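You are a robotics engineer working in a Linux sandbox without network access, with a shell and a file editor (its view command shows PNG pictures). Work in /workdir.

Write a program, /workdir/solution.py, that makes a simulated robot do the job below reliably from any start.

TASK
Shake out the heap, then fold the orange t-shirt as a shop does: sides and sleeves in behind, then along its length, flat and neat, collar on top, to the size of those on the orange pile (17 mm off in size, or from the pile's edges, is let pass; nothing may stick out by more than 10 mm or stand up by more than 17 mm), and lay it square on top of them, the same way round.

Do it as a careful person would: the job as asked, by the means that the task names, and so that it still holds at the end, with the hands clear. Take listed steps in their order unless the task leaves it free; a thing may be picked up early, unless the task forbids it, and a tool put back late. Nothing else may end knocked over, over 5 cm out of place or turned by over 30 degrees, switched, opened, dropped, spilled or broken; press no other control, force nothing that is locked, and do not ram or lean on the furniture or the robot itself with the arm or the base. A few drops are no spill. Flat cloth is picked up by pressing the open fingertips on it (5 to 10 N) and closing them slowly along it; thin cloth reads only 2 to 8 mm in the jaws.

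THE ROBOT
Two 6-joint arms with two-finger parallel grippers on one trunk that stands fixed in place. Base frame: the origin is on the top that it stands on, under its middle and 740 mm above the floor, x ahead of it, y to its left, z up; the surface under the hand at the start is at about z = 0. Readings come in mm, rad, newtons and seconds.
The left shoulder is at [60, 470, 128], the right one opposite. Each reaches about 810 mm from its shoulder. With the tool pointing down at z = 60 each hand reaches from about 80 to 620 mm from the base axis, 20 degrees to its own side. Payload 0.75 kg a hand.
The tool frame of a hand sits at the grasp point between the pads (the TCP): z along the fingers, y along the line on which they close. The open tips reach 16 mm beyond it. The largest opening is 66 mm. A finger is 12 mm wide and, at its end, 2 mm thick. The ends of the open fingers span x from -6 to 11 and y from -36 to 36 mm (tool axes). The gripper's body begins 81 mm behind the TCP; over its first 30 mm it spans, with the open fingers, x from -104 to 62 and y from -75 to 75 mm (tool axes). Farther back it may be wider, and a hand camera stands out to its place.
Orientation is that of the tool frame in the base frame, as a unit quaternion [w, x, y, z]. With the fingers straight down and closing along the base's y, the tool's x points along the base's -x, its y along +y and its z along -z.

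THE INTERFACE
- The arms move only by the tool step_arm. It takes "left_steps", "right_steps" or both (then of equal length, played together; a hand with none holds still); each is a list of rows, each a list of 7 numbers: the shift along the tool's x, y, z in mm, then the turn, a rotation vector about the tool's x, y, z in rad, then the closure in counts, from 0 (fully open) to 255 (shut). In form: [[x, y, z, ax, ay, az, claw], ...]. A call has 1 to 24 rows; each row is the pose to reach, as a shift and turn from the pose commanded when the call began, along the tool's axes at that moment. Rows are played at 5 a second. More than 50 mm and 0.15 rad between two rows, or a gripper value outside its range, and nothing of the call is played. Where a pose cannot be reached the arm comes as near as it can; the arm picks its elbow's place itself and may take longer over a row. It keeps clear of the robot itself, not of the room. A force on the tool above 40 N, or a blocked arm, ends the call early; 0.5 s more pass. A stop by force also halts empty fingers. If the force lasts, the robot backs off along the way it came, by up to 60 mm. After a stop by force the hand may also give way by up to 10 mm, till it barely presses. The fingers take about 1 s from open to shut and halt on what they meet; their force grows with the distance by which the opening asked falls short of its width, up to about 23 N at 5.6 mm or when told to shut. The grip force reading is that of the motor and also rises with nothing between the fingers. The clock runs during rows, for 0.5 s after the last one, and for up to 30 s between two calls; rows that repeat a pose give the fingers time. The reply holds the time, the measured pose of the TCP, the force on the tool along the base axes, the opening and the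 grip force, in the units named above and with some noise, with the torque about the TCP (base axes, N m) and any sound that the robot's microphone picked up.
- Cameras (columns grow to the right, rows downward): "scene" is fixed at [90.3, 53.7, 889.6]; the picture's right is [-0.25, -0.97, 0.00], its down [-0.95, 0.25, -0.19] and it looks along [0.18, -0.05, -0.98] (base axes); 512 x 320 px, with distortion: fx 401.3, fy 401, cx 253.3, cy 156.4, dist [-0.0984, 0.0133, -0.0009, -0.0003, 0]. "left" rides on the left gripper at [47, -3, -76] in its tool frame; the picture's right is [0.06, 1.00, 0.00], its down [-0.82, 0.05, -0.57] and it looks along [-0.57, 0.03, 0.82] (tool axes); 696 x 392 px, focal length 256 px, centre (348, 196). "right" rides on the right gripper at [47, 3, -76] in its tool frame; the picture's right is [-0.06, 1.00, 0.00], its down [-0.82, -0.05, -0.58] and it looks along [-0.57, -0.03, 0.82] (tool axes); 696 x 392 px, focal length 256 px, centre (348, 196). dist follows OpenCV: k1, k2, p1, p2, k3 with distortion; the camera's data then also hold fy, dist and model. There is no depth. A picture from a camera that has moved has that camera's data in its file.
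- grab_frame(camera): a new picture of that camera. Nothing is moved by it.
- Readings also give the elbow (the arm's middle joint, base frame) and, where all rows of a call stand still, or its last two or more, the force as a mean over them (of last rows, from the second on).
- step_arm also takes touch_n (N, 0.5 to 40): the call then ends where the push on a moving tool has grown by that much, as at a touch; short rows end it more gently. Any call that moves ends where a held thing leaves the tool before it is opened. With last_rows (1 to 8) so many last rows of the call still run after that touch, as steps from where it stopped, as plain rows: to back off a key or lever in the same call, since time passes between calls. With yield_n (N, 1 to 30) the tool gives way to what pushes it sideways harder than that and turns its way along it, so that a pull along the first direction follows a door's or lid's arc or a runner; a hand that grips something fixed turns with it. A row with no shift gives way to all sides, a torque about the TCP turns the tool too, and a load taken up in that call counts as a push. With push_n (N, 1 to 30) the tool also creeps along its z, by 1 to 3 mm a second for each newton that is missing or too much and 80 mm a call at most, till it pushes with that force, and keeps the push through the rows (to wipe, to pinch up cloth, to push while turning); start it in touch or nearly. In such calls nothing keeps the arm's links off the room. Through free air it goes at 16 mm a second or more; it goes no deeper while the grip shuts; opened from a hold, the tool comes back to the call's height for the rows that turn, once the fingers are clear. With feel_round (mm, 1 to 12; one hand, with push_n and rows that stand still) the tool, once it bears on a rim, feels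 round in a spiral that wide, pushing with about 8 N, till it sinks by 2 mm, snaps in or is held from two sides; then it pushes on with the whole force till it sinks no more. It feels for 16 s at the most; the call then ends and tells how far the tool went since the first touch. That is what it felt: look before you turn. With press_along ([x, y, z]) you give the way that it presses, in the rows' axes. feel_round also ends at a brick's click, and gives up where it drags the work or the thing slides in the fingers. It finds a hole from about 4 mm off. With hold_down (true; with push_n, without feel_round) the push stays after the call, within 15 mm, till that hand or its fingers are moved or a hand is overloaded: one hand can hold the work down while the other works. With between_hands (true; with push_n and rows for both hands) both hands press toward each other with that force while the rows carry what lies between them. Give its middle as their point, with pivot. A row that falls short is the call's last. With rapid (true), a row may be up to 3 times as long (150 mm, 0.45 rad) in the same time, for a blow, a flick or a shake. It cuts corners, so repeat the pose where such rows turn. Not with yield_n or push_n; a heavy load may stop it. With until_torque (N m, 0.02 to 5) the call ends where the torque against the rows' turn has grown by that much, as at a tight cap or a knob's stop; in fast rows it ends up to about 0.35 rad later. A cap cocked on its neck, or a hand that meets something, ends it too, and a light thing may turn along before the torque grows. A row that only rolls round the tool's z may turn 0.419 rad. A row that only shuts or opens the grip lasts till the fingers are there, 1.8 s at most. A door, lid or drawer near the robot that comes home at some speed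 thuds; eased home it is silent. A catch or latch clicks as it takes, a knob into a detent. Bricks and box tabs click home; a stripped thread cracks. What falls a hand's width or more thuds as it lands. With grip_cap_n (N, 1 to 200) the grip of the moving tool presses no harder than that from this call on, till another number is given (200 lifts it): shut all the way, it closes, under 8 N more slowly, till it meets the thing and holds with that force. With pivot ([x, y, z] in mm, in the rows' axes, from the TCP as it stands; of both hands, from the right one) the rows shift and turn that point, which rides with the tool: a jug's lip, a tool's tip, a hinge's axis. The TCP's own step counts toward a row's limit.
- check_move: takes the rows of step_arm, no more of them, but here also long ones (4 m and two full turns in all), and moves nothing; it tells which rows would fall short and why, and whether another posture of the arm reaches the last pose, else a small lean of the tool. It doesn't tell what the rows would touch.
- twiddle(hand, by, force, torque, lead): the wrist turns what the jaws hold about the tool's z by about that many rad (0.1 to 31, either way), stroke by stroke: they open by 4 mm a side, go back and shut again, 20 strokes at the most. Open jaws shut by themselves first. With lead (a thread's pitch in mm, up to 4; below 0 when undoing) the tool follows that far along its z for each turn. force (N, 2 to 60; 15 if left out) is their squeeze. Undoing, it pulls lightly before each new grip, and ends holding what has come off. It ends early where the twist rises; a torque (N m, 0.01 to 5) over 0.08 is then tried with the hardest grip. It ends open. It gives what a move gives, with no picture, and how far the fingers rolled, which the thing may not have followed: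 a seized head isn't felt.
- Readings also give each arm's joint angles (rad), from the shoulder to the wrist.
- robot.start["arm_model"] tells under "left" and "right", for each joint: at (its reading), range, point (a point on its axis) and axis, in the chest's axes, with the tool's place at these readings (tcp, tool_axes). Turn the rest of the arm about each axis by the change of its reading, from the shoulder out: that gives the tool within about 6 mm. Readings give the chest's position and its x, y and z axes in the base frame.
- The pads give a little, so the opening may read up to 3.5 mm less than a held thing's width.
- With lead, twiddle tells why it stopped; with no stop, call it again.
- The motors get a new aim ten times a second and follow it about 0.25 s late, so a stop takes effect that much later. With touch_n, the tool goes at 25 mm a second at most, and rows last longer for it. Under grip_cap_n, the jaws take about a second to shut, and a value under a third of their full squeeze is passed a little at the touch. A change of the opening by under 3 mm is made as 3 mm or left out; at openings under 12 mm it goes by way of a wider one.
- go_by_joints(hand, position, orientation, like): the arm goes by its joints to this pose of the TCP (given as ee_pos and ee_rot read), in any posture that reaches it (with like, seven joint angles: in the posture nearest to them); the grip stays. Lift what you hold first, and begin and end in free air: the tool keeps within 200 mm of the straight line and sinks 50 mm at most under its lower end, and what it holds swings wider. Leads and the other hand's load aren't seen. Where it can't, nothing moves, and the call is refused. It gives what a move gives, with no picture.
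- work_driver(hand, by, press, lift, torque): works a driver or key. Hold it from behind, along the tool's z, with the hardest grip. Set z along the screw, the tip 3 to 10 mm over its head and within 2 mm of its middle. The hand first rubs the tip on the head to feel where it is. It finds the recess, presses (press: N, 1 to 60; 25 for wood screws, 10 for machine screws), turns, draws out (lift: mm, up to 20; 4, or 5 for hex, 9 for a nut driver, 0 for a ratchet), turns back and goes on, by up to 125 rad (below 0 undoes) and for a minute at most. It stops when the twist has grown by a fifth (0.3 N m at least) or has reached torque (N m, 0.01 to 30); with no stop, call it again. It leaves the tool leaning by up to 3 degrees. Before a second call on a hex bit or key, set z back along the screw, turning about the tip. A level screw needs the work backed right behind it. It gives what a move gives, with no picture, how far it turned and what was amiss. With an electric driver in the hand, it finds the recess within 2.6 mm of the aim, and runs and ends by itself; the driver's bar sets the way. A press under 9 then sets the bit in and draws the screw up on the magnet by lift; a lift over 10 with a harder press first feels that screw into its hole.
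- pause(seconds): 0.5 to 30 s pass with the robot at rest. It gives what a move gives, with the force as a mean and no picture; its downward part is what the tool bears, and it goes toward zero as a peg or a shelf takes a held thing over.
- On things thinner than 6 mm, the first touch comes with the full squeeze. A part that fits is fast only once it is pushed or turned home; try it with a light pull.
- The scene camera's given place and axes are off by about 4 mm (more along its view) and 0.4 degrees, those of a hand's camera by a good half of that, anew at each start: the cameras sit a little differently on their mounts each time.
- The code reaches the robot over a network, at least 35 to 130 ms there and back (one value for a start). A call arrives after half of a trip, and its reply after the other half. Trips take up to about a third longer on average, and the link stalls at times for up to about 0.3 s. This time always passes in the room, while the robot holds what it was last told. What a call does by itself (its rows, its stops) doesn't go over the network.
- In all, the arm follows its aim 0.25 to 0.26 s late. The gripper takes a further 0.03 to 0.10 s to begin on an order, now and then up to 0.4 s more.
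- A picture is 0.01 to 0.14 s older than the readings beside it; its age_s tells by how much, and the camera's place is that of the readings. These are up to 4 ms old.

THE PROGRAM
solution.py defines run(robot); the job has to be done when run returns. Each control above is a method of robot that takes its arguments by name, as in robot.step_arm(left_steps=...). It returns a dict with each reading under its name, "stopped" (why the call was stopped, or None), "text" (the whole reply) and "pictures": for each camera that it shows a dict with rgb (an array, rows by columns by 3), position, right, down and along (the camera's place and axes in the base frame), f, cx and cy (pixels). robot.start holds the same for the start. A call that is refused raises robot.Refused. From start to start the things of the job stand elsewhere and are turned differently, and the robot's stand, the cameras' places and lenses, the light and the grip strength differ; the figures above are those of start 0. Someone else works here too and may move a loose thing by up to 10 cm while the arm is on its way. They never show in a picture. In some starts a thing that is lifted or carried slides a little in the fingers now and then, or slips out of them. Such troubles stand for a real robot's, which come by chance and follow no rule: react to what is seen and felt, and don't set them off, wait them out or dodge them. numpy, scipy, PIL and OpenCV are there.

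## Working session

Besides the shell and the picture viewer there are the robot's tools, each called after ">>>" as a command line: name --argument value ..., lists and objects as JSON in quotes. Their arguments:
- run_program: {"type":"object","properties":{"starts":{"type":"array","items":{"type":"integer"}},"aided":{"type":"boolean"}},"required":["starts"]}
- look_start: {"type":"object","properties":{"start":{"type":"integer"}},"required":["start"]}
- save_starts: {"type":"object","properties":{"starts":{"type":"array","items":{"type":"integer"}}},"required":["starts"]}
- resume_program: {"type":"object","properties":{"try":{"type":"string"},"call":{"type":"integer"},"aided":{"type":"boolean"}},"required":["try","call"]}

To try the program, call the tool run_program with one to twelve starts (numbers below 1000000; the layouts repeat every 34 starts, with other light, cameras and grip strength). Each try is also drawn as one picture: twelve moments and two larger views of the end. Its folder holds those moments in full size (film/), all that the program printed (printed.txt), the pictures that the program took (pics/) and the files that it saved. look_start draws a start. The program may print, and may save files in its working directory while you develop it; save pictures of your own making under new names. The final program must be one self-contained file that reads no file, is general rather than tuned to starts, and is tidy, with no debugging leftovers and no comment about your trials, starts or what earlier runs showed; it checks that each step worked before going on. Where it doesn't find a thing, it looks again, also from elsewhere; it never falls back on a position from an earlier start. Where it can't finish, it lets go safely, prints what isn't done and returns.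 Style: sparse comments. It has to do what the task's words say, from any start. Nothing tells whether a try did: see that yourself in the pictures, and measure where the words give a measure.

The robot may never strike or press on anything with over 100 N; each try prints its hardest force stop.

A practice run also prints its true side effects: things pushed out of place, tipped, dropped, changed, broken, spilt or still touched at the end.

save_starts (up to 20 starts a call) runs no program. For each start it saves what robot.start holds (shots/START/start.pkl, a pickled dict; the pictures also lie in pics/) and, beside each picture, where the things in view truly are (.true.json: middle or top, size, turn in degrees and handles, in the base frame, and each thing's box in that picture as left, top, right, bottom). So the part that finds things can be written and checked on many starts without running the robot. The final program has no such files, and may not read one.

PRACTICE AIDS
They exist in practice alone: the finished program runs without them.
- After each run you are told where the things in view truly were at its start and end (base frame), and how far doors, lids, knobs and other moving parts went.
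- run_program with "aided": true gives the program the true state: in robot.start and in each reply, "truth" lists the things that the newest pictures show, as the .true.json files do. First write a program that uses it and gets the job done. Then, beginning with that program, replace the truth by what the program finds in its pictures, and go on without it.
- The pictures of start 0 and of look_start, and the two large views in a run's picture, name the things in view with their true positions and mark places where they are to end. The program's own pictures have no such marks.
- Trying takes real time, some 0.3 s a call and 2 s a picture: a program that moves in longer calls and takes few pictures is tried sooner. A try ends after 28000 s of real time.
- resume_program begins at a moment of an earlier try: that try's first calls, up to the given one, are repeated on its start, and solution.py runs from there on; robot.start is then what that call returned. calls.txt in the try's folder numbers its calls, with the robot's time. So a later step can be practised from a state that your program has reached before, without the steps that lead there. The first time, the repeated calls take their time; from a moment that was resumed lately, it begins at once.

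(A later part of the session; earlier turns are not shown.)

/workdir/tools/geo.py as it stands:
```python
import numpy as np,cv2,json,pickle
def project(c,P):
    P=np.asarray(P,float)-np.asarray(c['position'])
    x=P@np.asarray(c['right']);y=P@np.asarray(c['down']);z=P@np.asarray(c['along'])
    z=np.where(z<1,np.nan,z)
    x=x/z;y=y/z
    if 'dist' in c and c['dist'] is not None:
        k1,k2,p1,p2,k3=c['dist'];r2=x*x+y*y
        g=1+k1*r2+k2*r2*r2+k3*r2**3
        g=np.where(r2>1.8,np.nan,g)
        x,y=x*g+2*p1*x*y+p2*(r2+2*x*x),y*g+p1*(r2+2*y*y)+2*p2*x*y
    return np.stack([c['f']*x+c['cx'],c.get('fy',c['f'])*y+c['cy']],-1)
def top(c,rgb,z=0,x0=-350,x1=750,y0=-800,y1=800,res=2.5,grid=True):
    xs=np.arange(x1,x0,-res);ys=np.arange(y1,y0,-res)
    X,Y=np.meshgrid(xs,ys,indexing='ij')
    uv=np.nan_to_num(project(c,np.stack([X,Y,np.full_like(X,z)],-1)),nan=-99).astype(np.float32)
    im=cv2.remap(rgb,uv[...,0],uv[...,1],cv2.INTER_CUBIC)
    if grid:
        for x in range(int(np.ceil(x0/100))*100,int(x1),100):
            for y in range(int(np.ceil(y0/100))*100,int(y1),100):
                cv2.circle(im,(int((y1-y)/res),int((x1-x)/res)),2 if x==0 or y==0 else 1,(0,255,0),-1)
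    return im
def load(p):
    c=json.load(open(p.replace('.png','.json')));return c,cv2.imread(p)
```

```bash
cd /workdir; cat src/exp5.py; cat tools/grid.py; cat /tmp/dry6.py; cat tools/fake2.py
```

```text
PARK = {"left": Pose((300, 600, 260), tool(-0.6), OPEN), "right": Pose((300, -480, 260), tool(0.6), OPEN)}


PILE = [vec(36, -200), heading(-0.05)]


def shirt(A):
    t = [t for t in A.now["truth"] if t["name"] == "orange t-shirt"]
    if not t:
        t = [t for t in A.robot.grab_frame(camera="scene")["truth"] if t["name"] == "orange t-shirt"]
    return np.array(t[0]["own_corners"] + [t[0]["neck"]], float)


def snap(A, tag, *cams):
    log("==", tag)
    for cam in ("scene",) + cams:
        A.picture(cam)
    for t in A.now["truth"]:
        if t["name"].startswith("folded") and t["centre"][2] > 30:
            PILE[:] = np.array(t["centre"][:2]), heading(math.radians(t["yaw"]) + math.pi / 2)


def let_go(A, hands, away, width=34):
    O = {h: A.cmd[h].but(grip=counts(width)) for h in hands}
    A.go(O, {h: O[h].but(by=(*(35 * away[h]), 12)) for h in hands},
         {h: aim(h, O[h].tip + (*(45 * away[h]), 100), O[h].R, O[h].grip) for h in hands})


def corner_pinch(style, hand, corner, inward, along, near_yaw):
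    """inward: across the edge to be lifted; along: along that edge into the cloth."""
    at, close, width = {"in": (22 * inward + 14 * along, inward, 36), "str": (8 * inward + 14 * along, inward, 48),
                        "strw": (12 * inward + 16 * along, inward, 62),
                        "alo": (14 * inward + 22 * along, along, 36),
                        "dia": (12 * inward + 12 * along, unit(inward + along), 50)}[style]
    yaw = angle_of(close) + math.pi / 2
    yaw = near_yaw + wrap(2 * (yaw - near_yaw)) / 2
    return aim_flat(hand, corner + at, yaw, width)


def flap(A, ends, toward, lean0, lean1, yaws, n=8, z_end=12, flat=0.75):
    legs = []
    start = {h: A.cmd[h].tip for h in ends}
    for k in range(1, n + 1):
        a = math.pi * k / n
        leg = {}
        for h, e in ends.items():
            r = np.linalg.norm(e - start[h][:2]) / 2
            p = start[h][:2] + (e - start[h][:2]) * (1 - math.cos(a)) / 2
            z = start[h][2] + (z_end - start[h][2]) * k / n + flat * r * math.sin(a) * (r - 12) / r
            leg[h] = aim(h, xyz(p, z), swung(tool(yaws[h]), -toward, lean0 + (lean1 - lean0) * k / n))
        legs.append(leg)
    A.go(*legs)


def run(robot):
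    A = Arms(robot)
    sid = start_id(robot)
    #        z1   H style  (dy,dz)  shake  regrip  fold style  L     T
    V = {60: (110, "str", (295, 100), "z", 0, "str", "L1", "roll"),
         94: (110, "in", (295, 100), "x", 0, "in", "L1", "along"),
         128: (110, "dia", (325, 70), "z", 0, "dia", "L2", "roll"),
         162: (110, "alo", (325, 70), "x", 0, "strw", "L3", "roll"),
         196: (210, "str", (325, 70), "x", 0, "str", "L2", "vert"),
         230: (210, "in", (325, 70), "z", 0, "in", "L1", "roll"),
         264: (210, "dia", (295, 100), "x", 0, "dia", "L1", "along"),
         298: (210, "strw", (310, 85), "xz", 0, "strw", "L2", "vert"),
         332: (110, "strw", (310, 85), "xz", 1, "str", "L1", "roll"),
         366: (110, "in", (310, 85), "z", 1, "in", "L3", "roll"),
         400: (160, "dia", (310, 85), "xz", 1, "dia", "L2", "roll"),
         434: (160, "str", (310, 85), "", 1, "strw", "L1", "roll")}[sid]
    z1, hstyle, (dy, dz), shake, regrip, fstyle, L, T = V
    log(sid, V)
    truth = robot.start["truth"][0]
    c = np.array(truth["centre"][:2])
    th = angle_of(np.array(truth["neck"][:2]) - c)
    M = np.array([heading(th), heading(th + math.pi / 2)]).T
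    P = {"right": aim_flat("right", c + M @ vec(78, -78), th + 2.4, 45, 0.3, 0.3),
         "left": aim_flat("left", c + M @ vec(-78, 70), th - 0.3, 45, 0.3, 0.3)}
    hover(A, P, 150)
    press_and_close(A, HANDS)
    if not lift_off(A, HANDS, 60):
        return log("missed cuffs")
    u = heading(0.35)

    def pair(c, sep, z, lean=0.0):
        return {h: aim(h, xyz(c + s * sep / 2 * left_of(u), z), swung(tool(0.35 - s * 1.5, 0.6), -u, lean))
                for h, s in (("left", 1), ("right", -1))}
    hem = vec(205, -47)
    top = pair(vec(300, 20), 460, 410)
    A.go(pair(vec(290, 130), 300, 260), pair(vec(300, 60), 380, 400), top)
    low = {h: top[h].but(by=(0, 0, -70)) for h in HANDS}
    A.go(low, top, low, top, top, step=140, turn=0.4, rapid=True)
    snap(A, "hung by cuffs")
    reach = math.sqrt(295**2 - z1**2)
    A.go(pair(hem - 15 * u, 460, 350), pair(hem - 5 * u, 460, 315), pair(hem + 0.55 * reach * u, 460, 0.4 * 300 + 0.6 * z1),
         pair(hem + reach * u, 460, z1))
    snap(A, "hem down")
    A.go({"right": A.cmd["right"].but(grip=OPEN)}, {"right": aim("right", vec(380, -250, 240), tool(1.0), OPEN)})
    snap(A, "S1 dropped", "right")
    K = shirt(A)[:, :2]
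    inward = unit(K[1] - K[0])
    P = {"right": corner_pinch(hstyle, "right", K[0], inward, left_of(inward), 0.6)}
    A.go({"right": aim("right", vec(230, 0, 200), P["right"].R, P["right"].grip)})
    hover(A, P)
    A.picture("right")
    press_and_close(A, ["right"])
    A.picture("right")
    if not lift_off(A, ["right"], 40):
        return log("missed H")
    X = vec(1, 0)
    yaws = {"right": math.pi / 2, "left": -math.pi / 2}
    yh = -45

    def side(xh, zh, xs, zs, ys, lean=0.0, pitch=0.3):
        return {"right": aim("right", vec(xh, yh, zh), swung(tool(yaws["right"], pitch), X, lean)),
                "left": aim("left", vec(xs, yh + ys, zs), swung(tool(yaws["left"], pitch), X, lean))}
    top = side(400, 440, 400, 440 + dz, dy)
    A.go(side(260, 200, 400, 280, 270), top)
    legs = []
    if "x" in shake:
        legs += [{h: top[h].but(by=(s * 50, 0, -10)) for h in HANDS} for s in (-1, 1, -1, 1, -1)] + [top]
    if "z" in shake:
        low = {h: top[h].but(by=(0, 0, -100)) for h in HANDS}
        legs += [low, top] * 3
    if legs:
        A.go(*legs, top, top, step=140, turn=0.4, rapid=True)
    snap(A, "hung by side", "left", "right")
    x0, cx = 600, 320
    legs = [side(x0, 430, x0, 430 + dz, dy, 0.5)]
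    for t in np.linspace(0.1, 1, 7):
        s = t ** 0.85
        legs.append(side(x0 + (cx - 143 - x0) * s, 410 * (1 - t) + 14, x0 + (cx - 245 - x0) * s, (410 + dz) * (1 - t) + 14,
                         dy + (295 - dy) * t, 0.5, 0.3 * (1 - t)))
    A.go(*legs)
    snap(A, "laid by side")
    if regrip:
        let_go(A, HANDS, {h: -X for h in HANDS})
        A.go(PARK)
        snap(A, "flat")
        A.go({"left": aim("left", vec(230, 200, 380), tool(0, -0.3), OPEN)})
        A.picture("left")
    u = vec(0, 1)
    for k, toward in ((0, X), (1, -X)):
        K = shirt(A)[:, :2]
        if k == 0:
            v = unit(K[1] - K[0])
            u = left_of(v)
            mid = (K[0] + K[1]) / 2
            half = np.linalg.norm(K[1] - K[0]) / 2
            log("hem width", 2 * half, "axis", u)
        toward = v if k == 0 else -v
        H, S = K[k], K[3 - k]
        if k or regrip:
            P = {"right": corner_pinch(fstyle, "right", H, toward, u, math.pi / 2),
                 "left": corner_pinch(fstyle, "left", S + 4 * toward - 14 * u, toward, u, -math.pi / 2)}
            hover(A, P)
            press_and_close(A, HANDS)
            snap(A, "pinched side", "left", "right")
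            if not lift_off(A, HANDS, 15):
                log("missed side")
            K = shirt(A)[:, :2]
        line = mid - 91 * toward
        ends = {}
        for h, Q in (("right", H), ("left", S)):
            ends[h] = Q + 2 * ((line - Q) @ toward) * toward - 14 * toward + ((A.cmd[h].tip[:2] - Q) @ u) * u
        flap(A, ends, toward, 0 if k or regrip else -0.5, 0.5, yaws)
        snap(A, "flap over", "right")
        let_go(A, HANDS, {h: toward for h in HANDS})
        if k == 0:
            A.go({"left": aim("left", vec(450, 450, 200), tool(-1.57), OPEN), "right": aim("right", vec(450, -200, 200), tool(1.57), OPEN)})
        else:
            A.go(PARK)
        snap(A, "flap done")
    A.go({"left": aim("left", vec(230, 200, 380), tool(0, -0.3), OPEN)})
    A.picture("left")
    K = shirt(A)[:, :2]
    hem = mid + (((K[0] + K[1]) / 2 - mid) @ u) * u
    ua = angle_of(u)
    if L in ("L1", "L3"):
        P = {"left": aim_flat("left", hem + 9 * u, ua - math.pi / 2, 50) if L == "L1" else aim_flat("left", hem + 16 * u, ua - math.pi, 66)}
        hover(A, P)
        press_and_close(A, ["left"])
        A.picture("left")
        if not lift_off(A, ["left"], 15):
            log("missed hem")
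        flap(A, {"left": hem + 415 * u}, u, 0, 0.5, {"left": yaw_of(P["left"].R)}, 12, 22, 0.8)
        snap(A, "hem over")
        let_go(A, ["left"], {"left": u}, 40)
    else:
        P = {}
        P["left"] = aim_flat("left", hem + 16 * u + 70 * v, -1.57, 36, 0.4)
        P["right"] = aim_flat("right", hem + 16 * u - 70 * v, 1.57, 36, 0.2)
        hover(A, P)
        press_and_close(A, HANDS)
        if not lift_off(A, HANDS, 15):
            log("missed hem")

        def both(p, z, lean):
            return {h: aim(h, xyz(p + s * 70 * v, z), swung(swung(tool(yaws[h]), -s * v, 0.12), -u, lean)) for h, s in (("left", 1), ("right", -1))}
        A.go(both(hem - 40 * u, 100, 0), both(hem - 100 * u, 250, 0), both(hem - 105 * u, 290, 0))
        snap(A, "dragged")
        neck = shirt(A)[4, :2]
        end = hem + ((neck - hem) @ u + 25) * u
        A.go(both(end - 290 * u, 220, 0), both(end - 170 * u, 170, 0), both(end - 70 * u, 110, 0), both(end - 15 * u, 55, 0), both(end, 22, 0))
        snap(A, "hem over")
        let_go(A, HANDS, {h: u for h in HANDS}, 40)
    A.go(PARK)
    snap(A, "folded")
    A.go({"left": aim("left", vec(230, 200, 340), tool(0, -0.3), OPEN)})
    A.picture("left")
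    A.go({"left": PARK["left"]})
    cam = A.picture("scene")
    hsv = cv2.cvtColor(cam["rgb"], cv2.COLOR_RGB2HSV)
    m = (hsv[..., 1] > 120) & (hsv[..., 0] > 4) & (hsv[..., 0] < 24) & (hsv[..., 2] > 70)
    Q = on_plane(cam, np.argwhere(m)[:, ::-1], 10)[:, :2]
    Q = Q[(Q[:, 0] > 190) & (Q[:, 0] < 600) & (Q[:, 1] > -200) & (Q[:, 1] < 480)]
    if len(Q) < 200:
        return
    a, b = np.percentile(Q @ u, [0.5, 99.5])
    w0, w1 = np.percentile(Q @ v, [1, 99])
    log("stack", b - a, w1 - w0)
    edge = a * u + (w0 + w1) / 2 * v
    if T == "roll":
        R = swung(tool(ua - math.pi / 2), u, 0.75)
        P = Pose(xyz(edge + 15 * u, 21) - TIP * R[:, 2], R, counts(62))
        shift = vec(*(12 * u), -20)
    elif T == "vert":
        P, shift = aim_flat("right", edge + 20 * u, ua - math.pi / 2, 66), vec(0, 0, 0)
    else:
        P, shift = aim_flat("right", edge + 22 * u, ua, 60, 0.3, 0.1, 8), vec(0, 0, 0)
    hover(A, {"right": P})
    A.picture("right")
    press_and_close(A, ["right"], 6, {"right": shift}, 6)
    A.picture("right")
    if not lift_off(A, ["right"], 40):
        return log("missed stack")
    yaw = yaw_of(P.R)
    pile, d = PILE
    log("pile", pile, d)
    yaw2 = yaw + wrap(angle_of(d) - angle_of(-u))
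    A.go({"right": aim("right", xyz(edge + 45 * u, 170), swung(tool(yaw), u, 0.4))}, {"right": aim("right", xyz(edge + 20 * u, 300), tool(yaw))})
    snap(A, "stack hung", "left")
    A.go({"right": aim("right", xyz(pile + 150 * d, 300), tool(yaw2))}, {"right": aim("right", xyz(pile + 140 * d, 285), tool(yaw2))})
    snap(A, "over pile")
    legs = []
    for t in np.linspace(0.1, 1, 8):
        legs.append({"right": aim("right", xyz(pile + (140 - 232 * t ** 0.8) * d, 285 - 220 * t), swung(tool(yaw2), d, 0.7 * t))})
    A.go(*legs)
    snap(A, "on pile")
    let_go(A, ["right"], {"right": -d}, 40)
    A.go({"right": aim("right", xyz(pile - 60 * d, 300), tool(yaw2 * 0, -0.4), OPEN)})
    A.picture("right")
    A.go(PARK)
    snap(A, "end")
import sys,glob; sys.path.insert(0,'/workdir/tools')
from geo import *; from mont import mont
# grid.py 'runs/012_*' 'tag,tag' x0 x1 y0 y1 res cols : the tagged scene pictures of many runs
ds=sorted([d for g in sys.argv[1].split(',') for d in glob.glob(g)],key=lambda d:int(d.split('start')[-1])); want=sys.argv[2].split(','); a=[float(v) for v in sys.argv[3:]]
ims=[];lab=[]
for d in ds:
    L=open(d+'/log.txt').read().split('\n');tags=['start'];tops=['']
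    for i,l in enumerate(L):
        if l.startswith('=='):
            tags.append(l[3:].strip());tops.append(([x.split('top ')[-1] for x in L[:i] if ' top ' in x] or [''])[-1])
    fs=sorted(glob.glob(d+'/pics/*_scene.png'))
    for t in want:
        t,_,n=t.partition('#');ks=[k for k,x in enumerate(tags) if x==t]
        if len(ks)>int(n or 0):
            k=ks[int(n or 0)];c,im=load(fs[k]); ims.append(top(c,im,a[6] if len(a)>6 else 0,*a[:5])); lab.append(d.split('start')[-1]+' '+t+' '+tops[k])
mont(ims,int(a[5]),'/workdir/view/a.png',lab)
import sys,numpy as np
sys.path.insert(0,'/workdir/tools');import fake2
S=fake2.load()
half=np.array([(154,0),(152,250),(185,235),(232,305),(150,385),(60,420),(0,405)],float)
def sh(o,a,lo=-999,hi=999,l0=0):
    P=np.r_[half,half[::-1]*[-1,1]];P[:,0]=P[:,0].clip(lo,hi);P[:,1]=P[:,1].clip(l0,999);u=S.heading(a);v=-S.left_of(u)
    K=np.array([(-154,0),(154,0),(232,305),(-232,305),(0,405)],float)
    f=lambda Q:np.array(o)+Q[:,:1]*v+Q[:,1:]*u
    return f(P),np.c_[f(K),np.zeros(5)]
ST={"S1 dropped":sh((300,-25),.7),"flat":sh((315,-55),1.6),"fold 1":sh((345,-45),1.57,hi=95),"fold 2":sh((345,-45),1.57,-95,95),"stack":sh((345,-260),1.57,-95,95,191)}
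snap=S.snap;cur=[None]
def sn(A,tag,*c):
    if tag in ST:cur[0]=ST[tag][1];A.robot.polys=[(ST[tag][0],(190,110,55))]
    return snap(A,tag,*c)
S.snap=sn;S.shirt=lambda A:cur[0]
for n in sys.argv[1:]:
    open('log.txt','w').close();f=fake2.Fake(int(n),S);S.run(f);fake2.report(n,f)
# kinematic stand-in with drawn pictures, to catch crashes and unreachable poses before a real try
import sys,pickle,json,numpy as np,importlib.util,os,cv2
from scipy.spatial.transform import Rotation as Ro
CAM={'left':([47,-3,-76],[.06,1,0],[-.82,.05,-.57],[-.57,.03,.82]),'right':([47,3,-76],[-.06,1,0],[-.82,-.05,-.58],[-.57,-.03,.82])}
class Fake:
    class Refused(Exception):pass
    def __init__(s,n,S):
        s.S=S;s.start=pickle.load(open(f'/workdir/shots/{n}/start.pkl','rb'))
        s.start['truth']=json.load(open(f'/workdir/shots/{n}/pics/000_scene.true.json'))['things']
        s.r=dict(s.start);s.t=0;s.polys=None;s.path=[]
        s.c={}
        for h in('left','right'):
            w,x,y,z=s.r[h+'_ee_rot'];s.c[h]=(np.array(s.r[h+'_ee_pos']),Ro.from_quat([x,y,z,w]).as_matrix())
    def step_arm(s,left_steps=None,right_steps=None,**o):
        r=dict(s.r);r['text']='';n=0;both={}
        for h,st in(('left',left_steps),('right',right_steps)):
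            if not st:continue
            n=len(st);assert n<=24
            p,R=s.c[h];pp,pR=p,R;k=3 if o.get('rapid') else 1;bad=0;both[h]=[]
            for row in st:
                q=p+R@row[:3];Q=R@Ro.from_rotvec(row[3:6]).as_matrix()
                assert np.linalg.norm(q-pp)<=50*k and Ro.from_matrix(pR.T@Q).magnitude()<=.15*k and 0<=row[6]<=255
                bad=min(bad,s.S.slack(h,q,Q));both[h].append((q,Q))
                pp,pR=q,Q
            if bad<0:r['text']+=f'SLACK {h} {bad:.0f}\n'
            s.c[h]=(q,Q);w=max(3,66*(1-row[6]/255));low=q[2]+16*Q[2,2]-w/2*abs(Q[2,1])+3
            x,y,z,ww=Ro.from_matrix(Q).as_quat();r[h+'_ee_pos']=np.round(q+[0,0,3-min(low,0)],1).tolist();r[h+'_ee_rot']=[ww,x,y,z];r[h+'_opening']=round(w,1)
            r[h+'_force']=[0,0,3.5-min(low,0)/s.S.softness(h,q)]
        for k in range(n): s.path.append({h:both[h][k] if h in both else s.c[h] for h in s.c})
        s.t+=n*.2+.6;r['time']=s.t;r['text']=r['text'].strip() or 'time';s.r=r;return r
    def pause(s,seconds):
        s.t+=seconds;return s.r
    def grab_frame(s,camera):
        s.t+=.12;c=dict(s.start['pictures'][camera])
        if camera!='scene':
            Q=s.c[camera][1];o,a,b,d=map(np.array,CAM[camera]);c.update(position=np.array(s.r[camera+'_ee_pos'])+Q@o,right=Q@a,down=Q@b,along=Q@d)
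        if s.polys is not None:
            H,W=c['rgb'].shape[:2];uv=np.stack(np.meshgrid(np.arange(W),np.arange(H)),-1)
            P=s.S.on_plane(c,uv,3)[:,:2].reshape(H,W,2).astype(np.float32)+1000
            m=np.zeros((2000,2000,3),np.uint8);m[:]=(140,138,128)
            for poly,col in s.polys: cv2.fillPoly(m,[np.round(poly+1000).astype(np.int32)],col)
            c['rgb']=cv2.remap(m,np.clip(P,0,1999),None,cv2.INTER_LINEAR)
        return {'pictures':{camera:c},'truth':s.start['truth']}
def load():
    os.makedirs('/tmp/fk',exist_ok=True);os.chdir('/tmp/fk')
    sp=importlib.util.spec_from_file_location('S','/workdir/solution.py');S=importlib.util.module_from_spec(sp);sp.loader.exec_module(S);return S
def report(n,f):
    T=open('log.txt').read().split('\n');t='';out=[]
    for l in T:
        if l.startswith('=='):t=l[3:]
        if 'SLACK' in l or 'no reach' in l or 'missed' in l or 'unseen' in l: out.append((t,l.strip()))
    print(n,round(f.t),out)
```

View /workdir/start0/pics/000_scene.png

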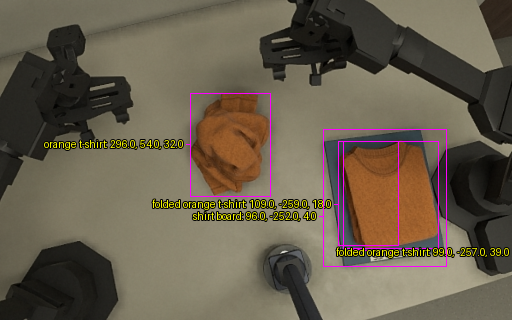

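```bash
cd /workdir; grep -h '^==' runs/012_start94/log.txt | tr '\n' ';'; echo; grep -h '^==' runs/011_start60/log.txt | tr '\n' ';'; python tools/grid.py 'runs/012_*' 'flat,fold 1' 50 650 -200 550 2.5 6; cp view/a.png view/b.png; python tools/grid.py 'runs/011_*' 'flap done#1,folded' 50 650 -200 550 2.5 6
```

```text
== S1 dropped;== hung by side;== flat;== after lab;== hung by line;== laid under;== fold 1;== laid under;== fold 2;== hung by middle;== middle down;== stack;== stack hung;== on pile;== end;
== hung by cuffs;== hem down;== S1 dropped;
```

View /workdir/view/b.png

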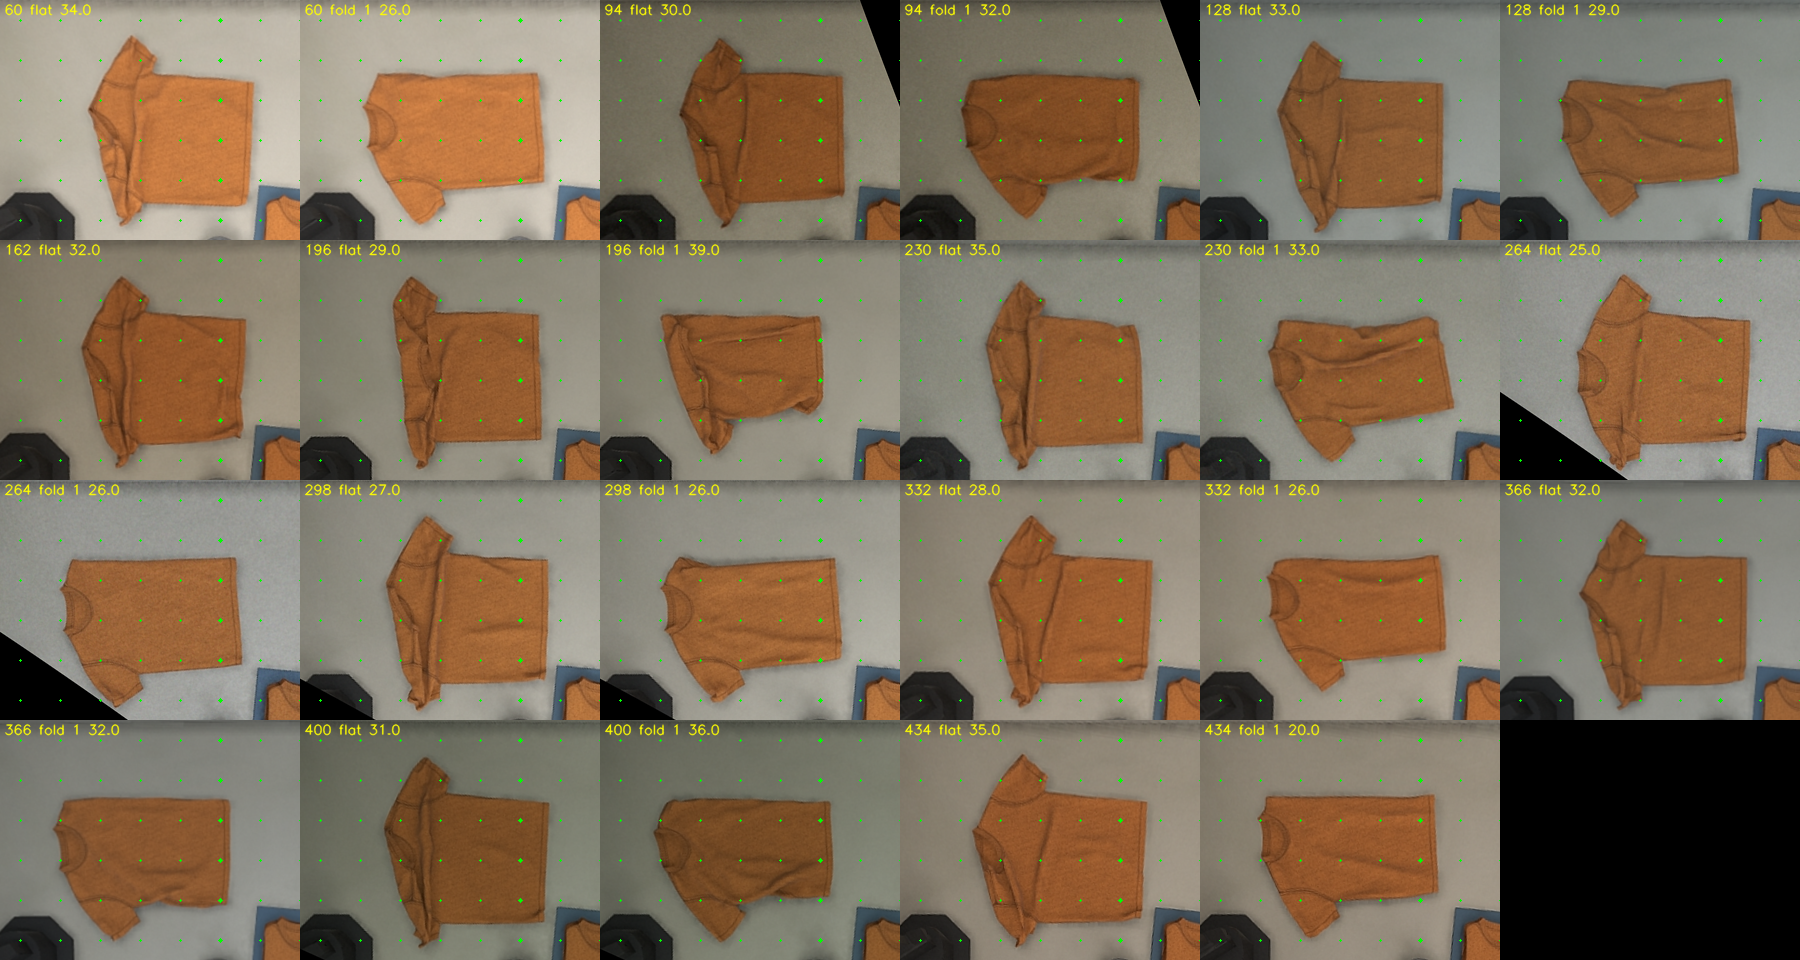

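View /workdir/view/a.png

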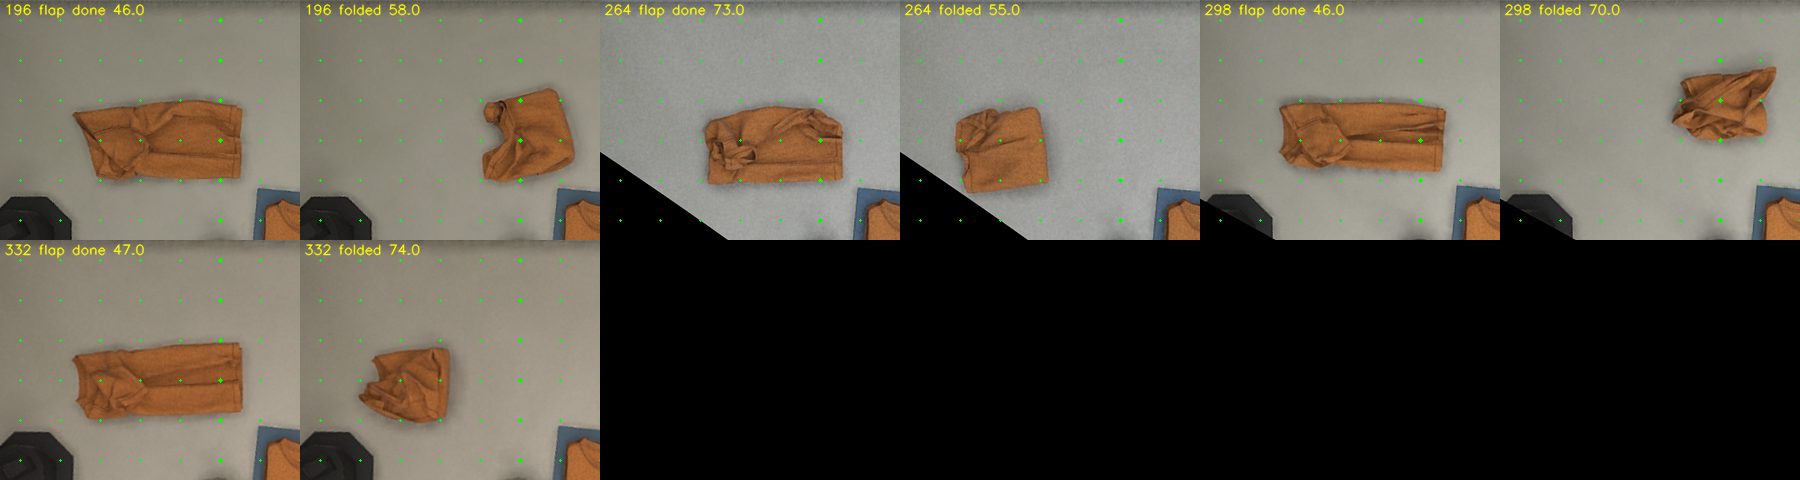

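```bash
cd /workdir; python tools/grid.py 'runs/012_*' 'fold 2,hung by middle,stack' 100 600 -300 450 2.5 6; cp view/a.png view/b.png; python tools/grid.py 'runs/011_*,runs/012_*' 'end' -150 250 -400 0 1.4 6 50
```

```text
(no output)
```

View /workdir/view/b.png

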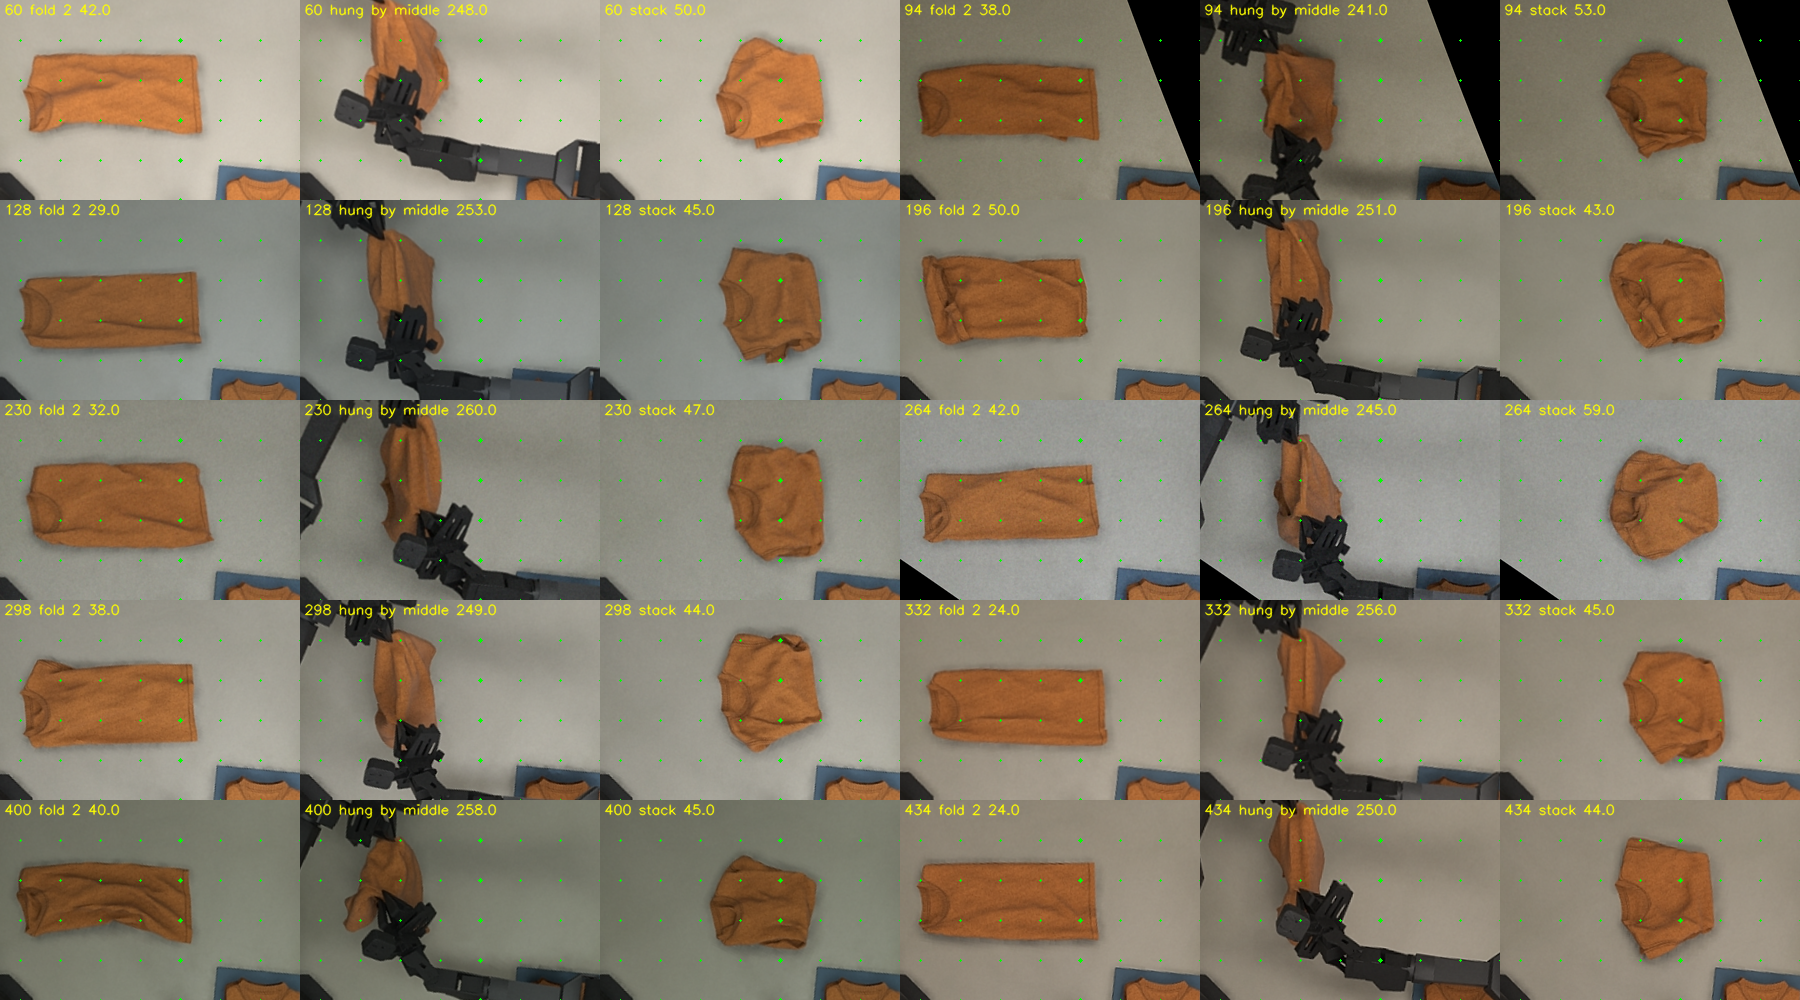

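View /workdir/view/a.png

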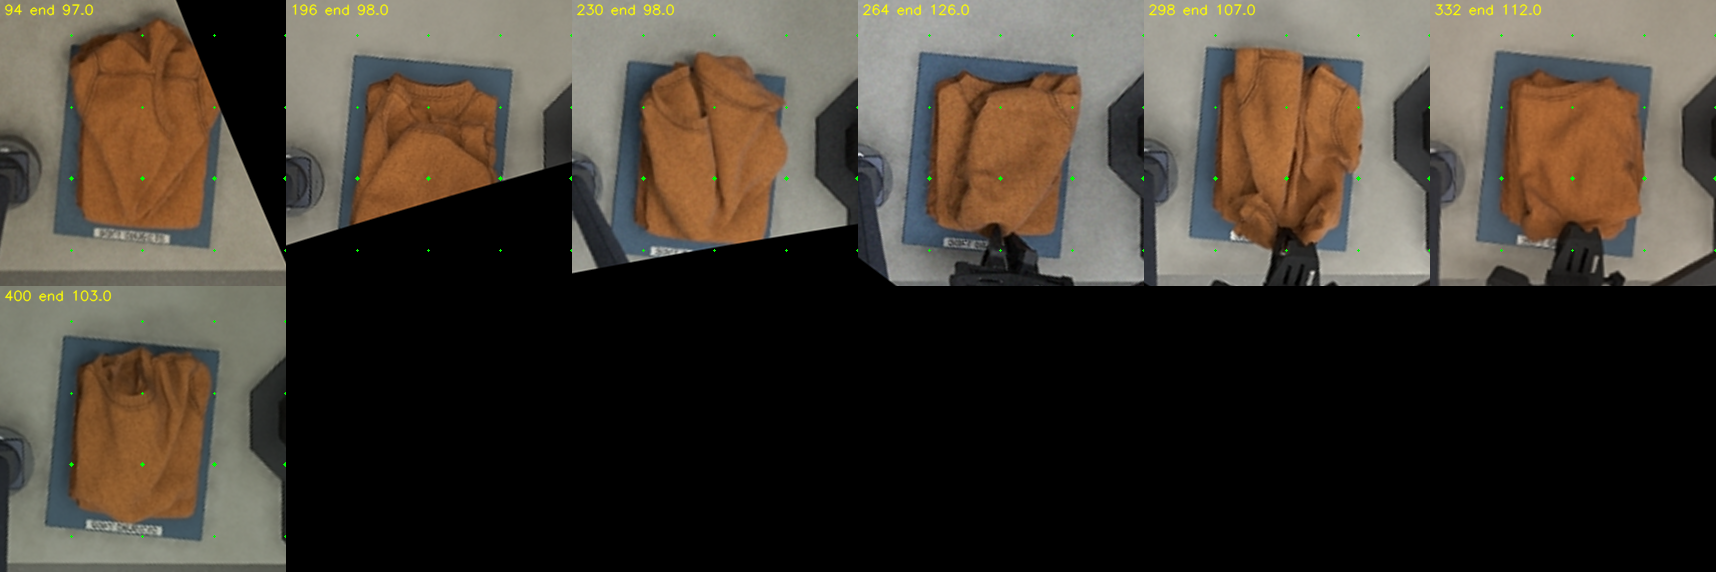

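```bash
cd /workdir; grep -v truth runs/012_start434/log.txt | cut -c1-210 | head -150
```

```text
434 tilt 0.5 0.2 pinch True twist 0.4 low (130, 88, 46)
[t=4.2 r=7] 18r  | l [251,279,45] e[3,-1,5] op 44.9 F[0,-1,4] | r [309,63,45] e[4,-3,1] op 44.9 F[1,1,2]
    resync right -2
    resync left 2
[t=6.1 r=45] 5r  | l [248,280,3] e[12,-8,16] op 44.7 F[-4,5,34] | r [305,65,-6] e[6,2,17] op 44.7 F[0,0,14]
[t=6.9 r=63] 1r  | l [248,280,9] e[12,-8,10] op 44.3 F[3,-1,22] | r [305,65,0] e[5,2,11] op 44.7 F[-3,-5,9]
[t=7.7 r=80] 1r  | l [248,280,15] e[8,-4,5] op 44.7 F[2,-2,11] | r [305,65,6] e[4,0,5] op 45.4 F[-1,-3,8]
[t=10.5 r=153] 6r  | l [250,280,16] e[4,-3,3] op 2.7 F[-2,-1,8] | r [307,65,7] e[3,0,5] op 4.8 F[-4,-9,4]
[t=11.5 r=191] 2r  | l [250,280,85] e[-1,3,-11] op 2.7 F[1,0,-6] | r [307,65,85] e[-1,-4,-27] op 4.8 F[0,0,-4]
[t=14.3 r=311] 11r  | l [217,244,423] e[-3,0,-4] op 2.7 F[-1,3,-8] | r [380,-206,422] e[5,7,-11] op 4.8 F[1,2,-4]
[t=16.0 r=360] 5r {'rapid': True} | l [217,244,423] e[-3,1,-6] op 2.7 F[-2,2,-9] | r [380,-206,422] e[-4,0,2] op 4.8 F[-9,-2,-10]
[t=19.0 r=469] 12r  | l [365,262,173] e[-5,0,-2] op 2.7 F[-4,2,-1] | r [529,-187,173] e[-2,0,3] op 4.8 F[-10,-3,-3]
[t=21.8 r=561] 11r  | r [380,-250,256] e[4,3,-8] op 65.9 F[8,4,1]
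== S1 dropped
H0 [206.  86.] site [212.  81.] [0.78 0.63]
[t=24.7 r=635] 11r  | r [225,-4,215] e[0,-2,-2] op 65.9 F[-2,-8,-4]
[t=26.5 r=680] 6r  | r [224,90,51] e[3,-1,1] op 60.1 F[0,2,2]
    resync right -2
    align right [  6. -14.] rim None
[t=28.0 r=720] 4r  | r [226,77,7] e[1,0,13] op 60.9 F[-3,-6,20]
[t=28.8 r=739] 1r  | r [226,77,13] e[1,0,7] op 60.9 F[-3,-8,12]
[t=29.6 r=756] 1r  | r [226,77,19] e[1,0,1] op 59.8 F[-1,-6,2]
[t=31.7 r=815] 7r  | r [224,76,10] e[4,-1,3] op 2.1 F[0,-6,3]
[t=32.5 r=834] 1r  | r [224,76,55] e[2,-6,-26] op 2.1 F[1,1,-4]
SCOOP right (0.35, 60, 4, 16, 0) op 2.1 shift -3
[t=36.2 r=927] 15r  | l [338,223,447] e[3,-4,-11] op 2.5 F[-3,-1,-6] | r [339,-105,511] e[-4,1,0] op 2.1 F[-5,-3,-8]
[t=39.2 r=997] 10r {'rapid': True} | l [338,223,447] e[-2,1,-3] op 2.5 F[-7,3,-9] | r [339,-105,511] e[-5,-1,2] op 2.1 F[-6,-3,-9]
== hung by side
[t=44.7 r=1122] 24r  | l [237,257,190] e[3,-1,-4] op 2.5 F[4,-6,3] | r [302,-54,179] e[3,1,-10] op 2.1 F[5,7,0]
[t=46.9 r=1177] 7r  | l [85,245,30] e[5,-1,-1] op 2.5 F[1,-1,5] | r [177,-52,28] e[4,-1,5] op 2.1 F[0,0,3]
[t=48.9 r=1219] 7r  | l [63,289,130] e[3,3,-11] op 25.6 F[2,-1,-4] | r [177,-98,130] e[-1,-3,-12] op 26.2 F[0,0,-4]
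[t=51.7 r=1224] 11r  | l [330,640,260] e[-2,-2,-3] op 65.9 F[-4,-3,-5] | r [330,-440,260] e[-3,2,3] op 65.9 F[-5,-1,-5]
== flat
far side (array([453.84505565,  39.15064763]), array([ 0.99607673, -0.08849373]), np.float64(0.6999999999999744))
line [205. -54.] [239. 333.] 389
[t=55.4 r=1239] 12r  | l [238,320,42] e[4,1,2] op 46.8 F[1,0,4] | r [212,-55,42] e[4,-1,4] op 44.3 F[1,1,3]
    resync right 1
    resync left -1
    align right [  8. -18.] rim -0.9
    align left [ 2. -2.] rim -1.1
[t=57.3 r=1275] 4r  | l [236,318,-2] e[10,-5,22] op 43.9 F[-1,0,7] | r [210,-59,-11] e[6,4,24] op 44.3 F[-1,-2,1]
    ! stops so far: 1, the hardest at 65 N
    ! stopped in row 4 (left hand): the force on the tool passed its limit at 65 N (the readings are from after the stop); the commanded pose is now the measured one
[t=58.2 r=1297] 1r  | l [246,313,10] e[4,-3,10] op 44.5 F[-7,5,32] | r [216,-54,4] e[2,3,10] op 44.5 F[1,2,7]
    ! stops so far: 1, the hardest at 65 N
[t=59.0 r=1319] 1r  | l [246,313,16] e[3,-2,4] op 43.9 F[-1,0,14] | r [216,-54,-6] e[3,7,20] op 44.5 F[-1,-1,18]
    ! stops so far: 1, the hardest at 65 N
[t=68.8 r=1519] 9r  | l [246,312,17] e[2,0,2] op 3.4 F[-1,1,5] | r [216,-53,-5] e[2,8,19] op 3.6 F[-1,-2,16]
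    ! stops so far: 1, the hardest at 65 N
[t=69.8 r=1545] 2r  | l [246,312,46] e[-4,3,-7] op 3.4 F[0,1,-5] | r [216,-53,46] e[-2,-4,-13] op 3.4 F[0,0,-5]
    ! stops so far: 1, the hardest at 65 N
PINCH right (45, 10, 8, 0) op 3.4
PINCH left (45, 10, 8, 0) op 3.4
    stretch 369 362 -0.4
[t=70.8 r=1571] 1r  | l [246,317,46] e[-2,1,-5] op 3.4 F[2,-3,-5] | r [215,-58,46] e[-1,-1,-10] op 3.4 F[3,8,-2]
    ! stops so far: 1, the hardest at 65 N
    stretch 374 372 5.4
[t=72.2 r=1598] 4r  | l [246,317,80] e[-2,2,-8] op 40.3 F[0,0,-7] | r [215,-58,80] e[-1,-3,-12] op 40.3 F[-2,0,-4]
    ! stops so far: 1, the hardest at 65 N
[t=73.4 r=1601] 3r  | l [240,318,42] e[2,0,4] op 65.9 F[-1,-1,4] | r [214,-59,42] e[1,0,8] op 65.9 F[0,1,2]
    ! stops so far: 1, the hardest at 65 N
    resync right 5
    resync left 1
    align right [  8. -18.] rim 0.2
    align left [ 2. -2.] rim 5.8
[t=75.3 r=1625] 4r  | l [237,313,6] e[3,0,13] op 65.9 F[0,0,5] | r [213,-59,4] e[2,0,11] op 65.9 F[-1,-2,-2]
    ! stops so far: 2, the hardest at 65 N
    ! stopped in row 4 (left hand): the force on the tool passed its limit at 40 N (the readings are from after the stop); the commanded pose is now the measured one
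[t=76.1 r=1642] 1r  | l [240,312,18] e[0,0,2] op 65.9 F[0,2,8] | r [215,-59,4] e[2,4,9] op 65.9 F[0,1,5]
    ! stops so far: 2, the hardest at 65 N
[t=86.3 r=1924] 11r  | l [240,311,19] e[1,0,1] op 3.1 F[0,0,3] | r [215,-57,5] e[2,3,8] op 4.4 F[0,-2,4]
    ! stops so far: 2, the hardest at 65 N
[t=87.1 r=1949] 1r  | l [240,311,46] e[-3,2,-6] op 3.1 F[0,0,-6] | r [215,-57,46] e[-1,-2,-10] op 4.4 F[0,1,-4]
    ! stops so far: 2, the hardest at 65 N
PINCH right (66, 3, 10, 0) op 4.4
PINCH left (66, 3, 10, 0) op 3.1
[t=88.7 r=1998] 4r  | l [240,311,80] e[-2,2,-8] op 40.1 F[0,0,-5] | r [215,-57,80] e[-1,-1,-10] op 40.5 F[0,0,-4]
    ! stops so far: 2, the hardest at 65 N
[t=91.3 r=2003] 10r  | l [330,640,260] e[-1,-3,-4] op 65.9 F[-6,-4,-4] | r [330,-440,260] e[-5,1,-2] op 63.4 F[-5,-1,-4]
    ! stops so far: 2, the hardest at 65 N
== after lab
far side (array([421.96206628,  36.43553615]), array([ 0.99297344, -0.1183374 ]), np.float64(0.875))
line [342. -63.] [391. 348.] 414
[t=94.5 r=2010] 12r  | l [391,333,42] e[1,-1,5] op 65.9 F[2,0,2] | r [351,-67,42] e[2,2,13] op 63.4 F[1,0,2]
    ! stops so far: 2, the hardest at 65 N
    resync right 10
    resync left 2
    align right [  8. -18.] rim -0.2
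    align left [ 0. -6.] rim None
[t=96.6 r=2043] 5r  | l [388,330,-3] e[8,-3,25] op 65.5 F[-1,1,3] | r [349,-70,-9] e[5,8,24] op 64.5 F[0,-1,3]
    ! stops so far: 3, the hardest at 65 N
    ! stopped in row 5 (left hand): the force on the tool passed its limit at 54 N (the readings are from after the stop); the commanded pose is now the measured one
[t=97.4 r=2069] 1r  | l [396,326,12] e[3,-1,10] op 65.9 F[-1,1,17] | r [354,-62,4] e[2,2,10] op 65.9 F[2,3,9]
    ! stops so far: 3, the hardest at 65 N
[t=98.2 r=2092] 1r  | l [396,326,18] e[2,-1,4] op 65.5 F[0,-1,8] | r [354,-62,1] e[2,3,13] op 65.9 F[4,2,14]
    ! stops so far: 3, the hardest at 65 N
[t=111.6 r=2430] 11r  | l [396,325,19] e[0,0,1] op 3.1 F[2,0,2] | r [354,-60,2] e[2,2,12] op 4.0 F[-1,-1,8]
    ! stops so far: 3, the hardest at 65 N
[t=112.6 r=2457] 2r  | l [396,325,56] e[-5,2,-11] op 3.1 F[-1,-1,-5] | r [354,-60,56] e[-3,-3,-16] op 4.0 F[0,0,-4]
    ! stops so far: 3, the hardest at 65 N
PINCH right (66, 8, 10, 0) op 4.0
PINCH left (66, 8, 10, 0) op 3.1
    stretch 388 383 0.5
[t=113.6 r=2485] 1r  | l [396,330,56] e[-5,0,-10] op 3.1 F[1,0,-5] | r [354,-65,56] e[-2,0,-11] op 4.0 F[6,8,-1]
    ! stops so far: 3, the hardest at 65 N
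    stretch 393 393 4.3
[t=114.4 r=2506] 1r  | l [397,335,56] e[-3,-1,-9] op 3.1 F[4,-2,-3] | r [353,-70,56] e[-2,0,-11] op 4.0 F[6,9,-2]
    ! stops so far: 3, the hardest at 65 N
    stretch 402 403 5.9
[t=116.8 r=2585] 9r  | l [262,283,415] e[-1,2,-2] op 3.1 F[-4,2,-8] | r [261,-131,415] e[-1,-3,0] op 4.0 F[-3,-4,-7]
    ! stops so far: 3, the hardest at 65 N
[t=118.4 r=2647] 5r {'rapid': True} | l [262,283,415] e[-2,1,-2] op 3.1 F[-6,2,-9] | r [261,-131,415] e[-3,-2,4] op 4.0 F[-4,-6,-10]
    ! stops so far: 3, the hardest at 65 N
== hung by line
[t=122.9 r=2853] 19r  | l [426,373,36] e[-3,-2,1] op 3.1 F[-9,0,-1] | r [426,-40,36] e[-1,0,5] op 3.8 F[-10,-7,-1]
    ! stops so far: 3, the hardest at 65 N
[t=123.9 r=2899] 2r  | l [442,373,20] e[-3,-2,3] op 3.1 F[-10,0,4] | r [440,-40,17] e[-2,1,4] op 3.8 F[-11,-9,0]
    ! stops so far: 3, the hardest at 65 N
== laid under
[t=126.4 r=2972] 7r  | l [438,423,122] e[-2,-1,-13] op 33.6 F[0,0,-5] | r [435,-90,118] e[-2,-1,-18] op 34.0 F[-1,1,-4]
    ! stops so far: 3, the hardest at 65 N
[t=129.0 r=2979] 10r  | l [330,640,260] e[4,0,-11] op 65.9 F[1,0,-5] | r [330,-440,260] e[3,1,-3] op 65.5 F[6,1,3]
    ! stops so far: 3, the hardest at 65 N
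== fold 1
fold edge (array([457., 150.]), array([1., 0.]), np.float64(1.0))
line [276. -42.] [276. 379.] 421
[t=132.2 r=2986] 12r  | l [276,360,42] e[2,1,4] op 65.9 F[2,1,3] | r [284,-47,42] e[4,-1,11] op 65.5 F[0,1,3]
    ! stops so far: 3, the hardest at 65 N
    resync right 8
    resync left 1
    align right [  8. -18.] rim -1.0
    align left [ 6. -2.] rim -3.9
[t=134.1 r=3018] 5r  | l [280,367,0] e[2,0,19] op 65.7 F[-4,1,2] | r [280,-47,-9] e[4,5,22] op 65.3 F[2,4,5]
    ! stops so far: 4, the hardest at 65 N
    ! stopped in row 5 (left hand): the force on the tool passed its limit at 53 N (the readings are from after the stop); the commanded pose is now the measured one
[t=135.4 r=3049] 1r  | l [281,367,10] e[0,0,10] op 65.9 F[-2,2,5] | r [285,-42,4] e[0,1,10] op 65.5 F[2,3,6]
    ! stops so far: 5, the hardest at 65 N
    ! stopped in row 1 (left hand): the force on the tool passed its limit at 40 N (the readings are from after the stop); the commanded pose is now the measured one
[t=136.2 r=3069] 1r  | l [282,367,13] e[0,0,7] op 65.9 F[-8,6,27] | r [285,-41,4] e[2,2,10] op 65.7 F[0,1,8]
    ! stops so far: 5, the hardest at 65 N
[t=137.2 r=3095] 11r  | l [282,366,14] e[-2,2,5] op 60.9 F[7,1,7] | r [285,-39,5] e[1,2,9] op 55.2 F[1,3,4]
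    ! stops so far: 6, the hardest at 65 N
    ! stopped in row 1 (left hand): the force on the tool passed its limit at 48 N (the readings are from after the stop); the commanded pose is now the measured one
[t=138.6 r=3133] 3r  | l [279,367,13] e[-2,0,5] op 24.4 F[-2,2,8] | r [287,-37,8] e[1,0,6] op 5.5 F[1,-1,1]
    ! stops so far: 7, the hardest at 65 N
    ! stopped in row 3 (left hand): the force on the tool passed its limit at 48 N (the readings are from after the stop); the commanded pose is now the measured one
[t=139.4 r=3158] 1r  | l [277,367,56] e[-5,1,-7] op 3.6 F[1,-1,-5] | r [287,-37,56] e[-2,-3,-16] op 2.9 F[1,0,-3]
    ! stops so far: 7, the hardest at 65 N
PINCH right (66, 8, 10, 0) op 2.9
PINCH left (66, 8, 10, 0) op 3.6
```

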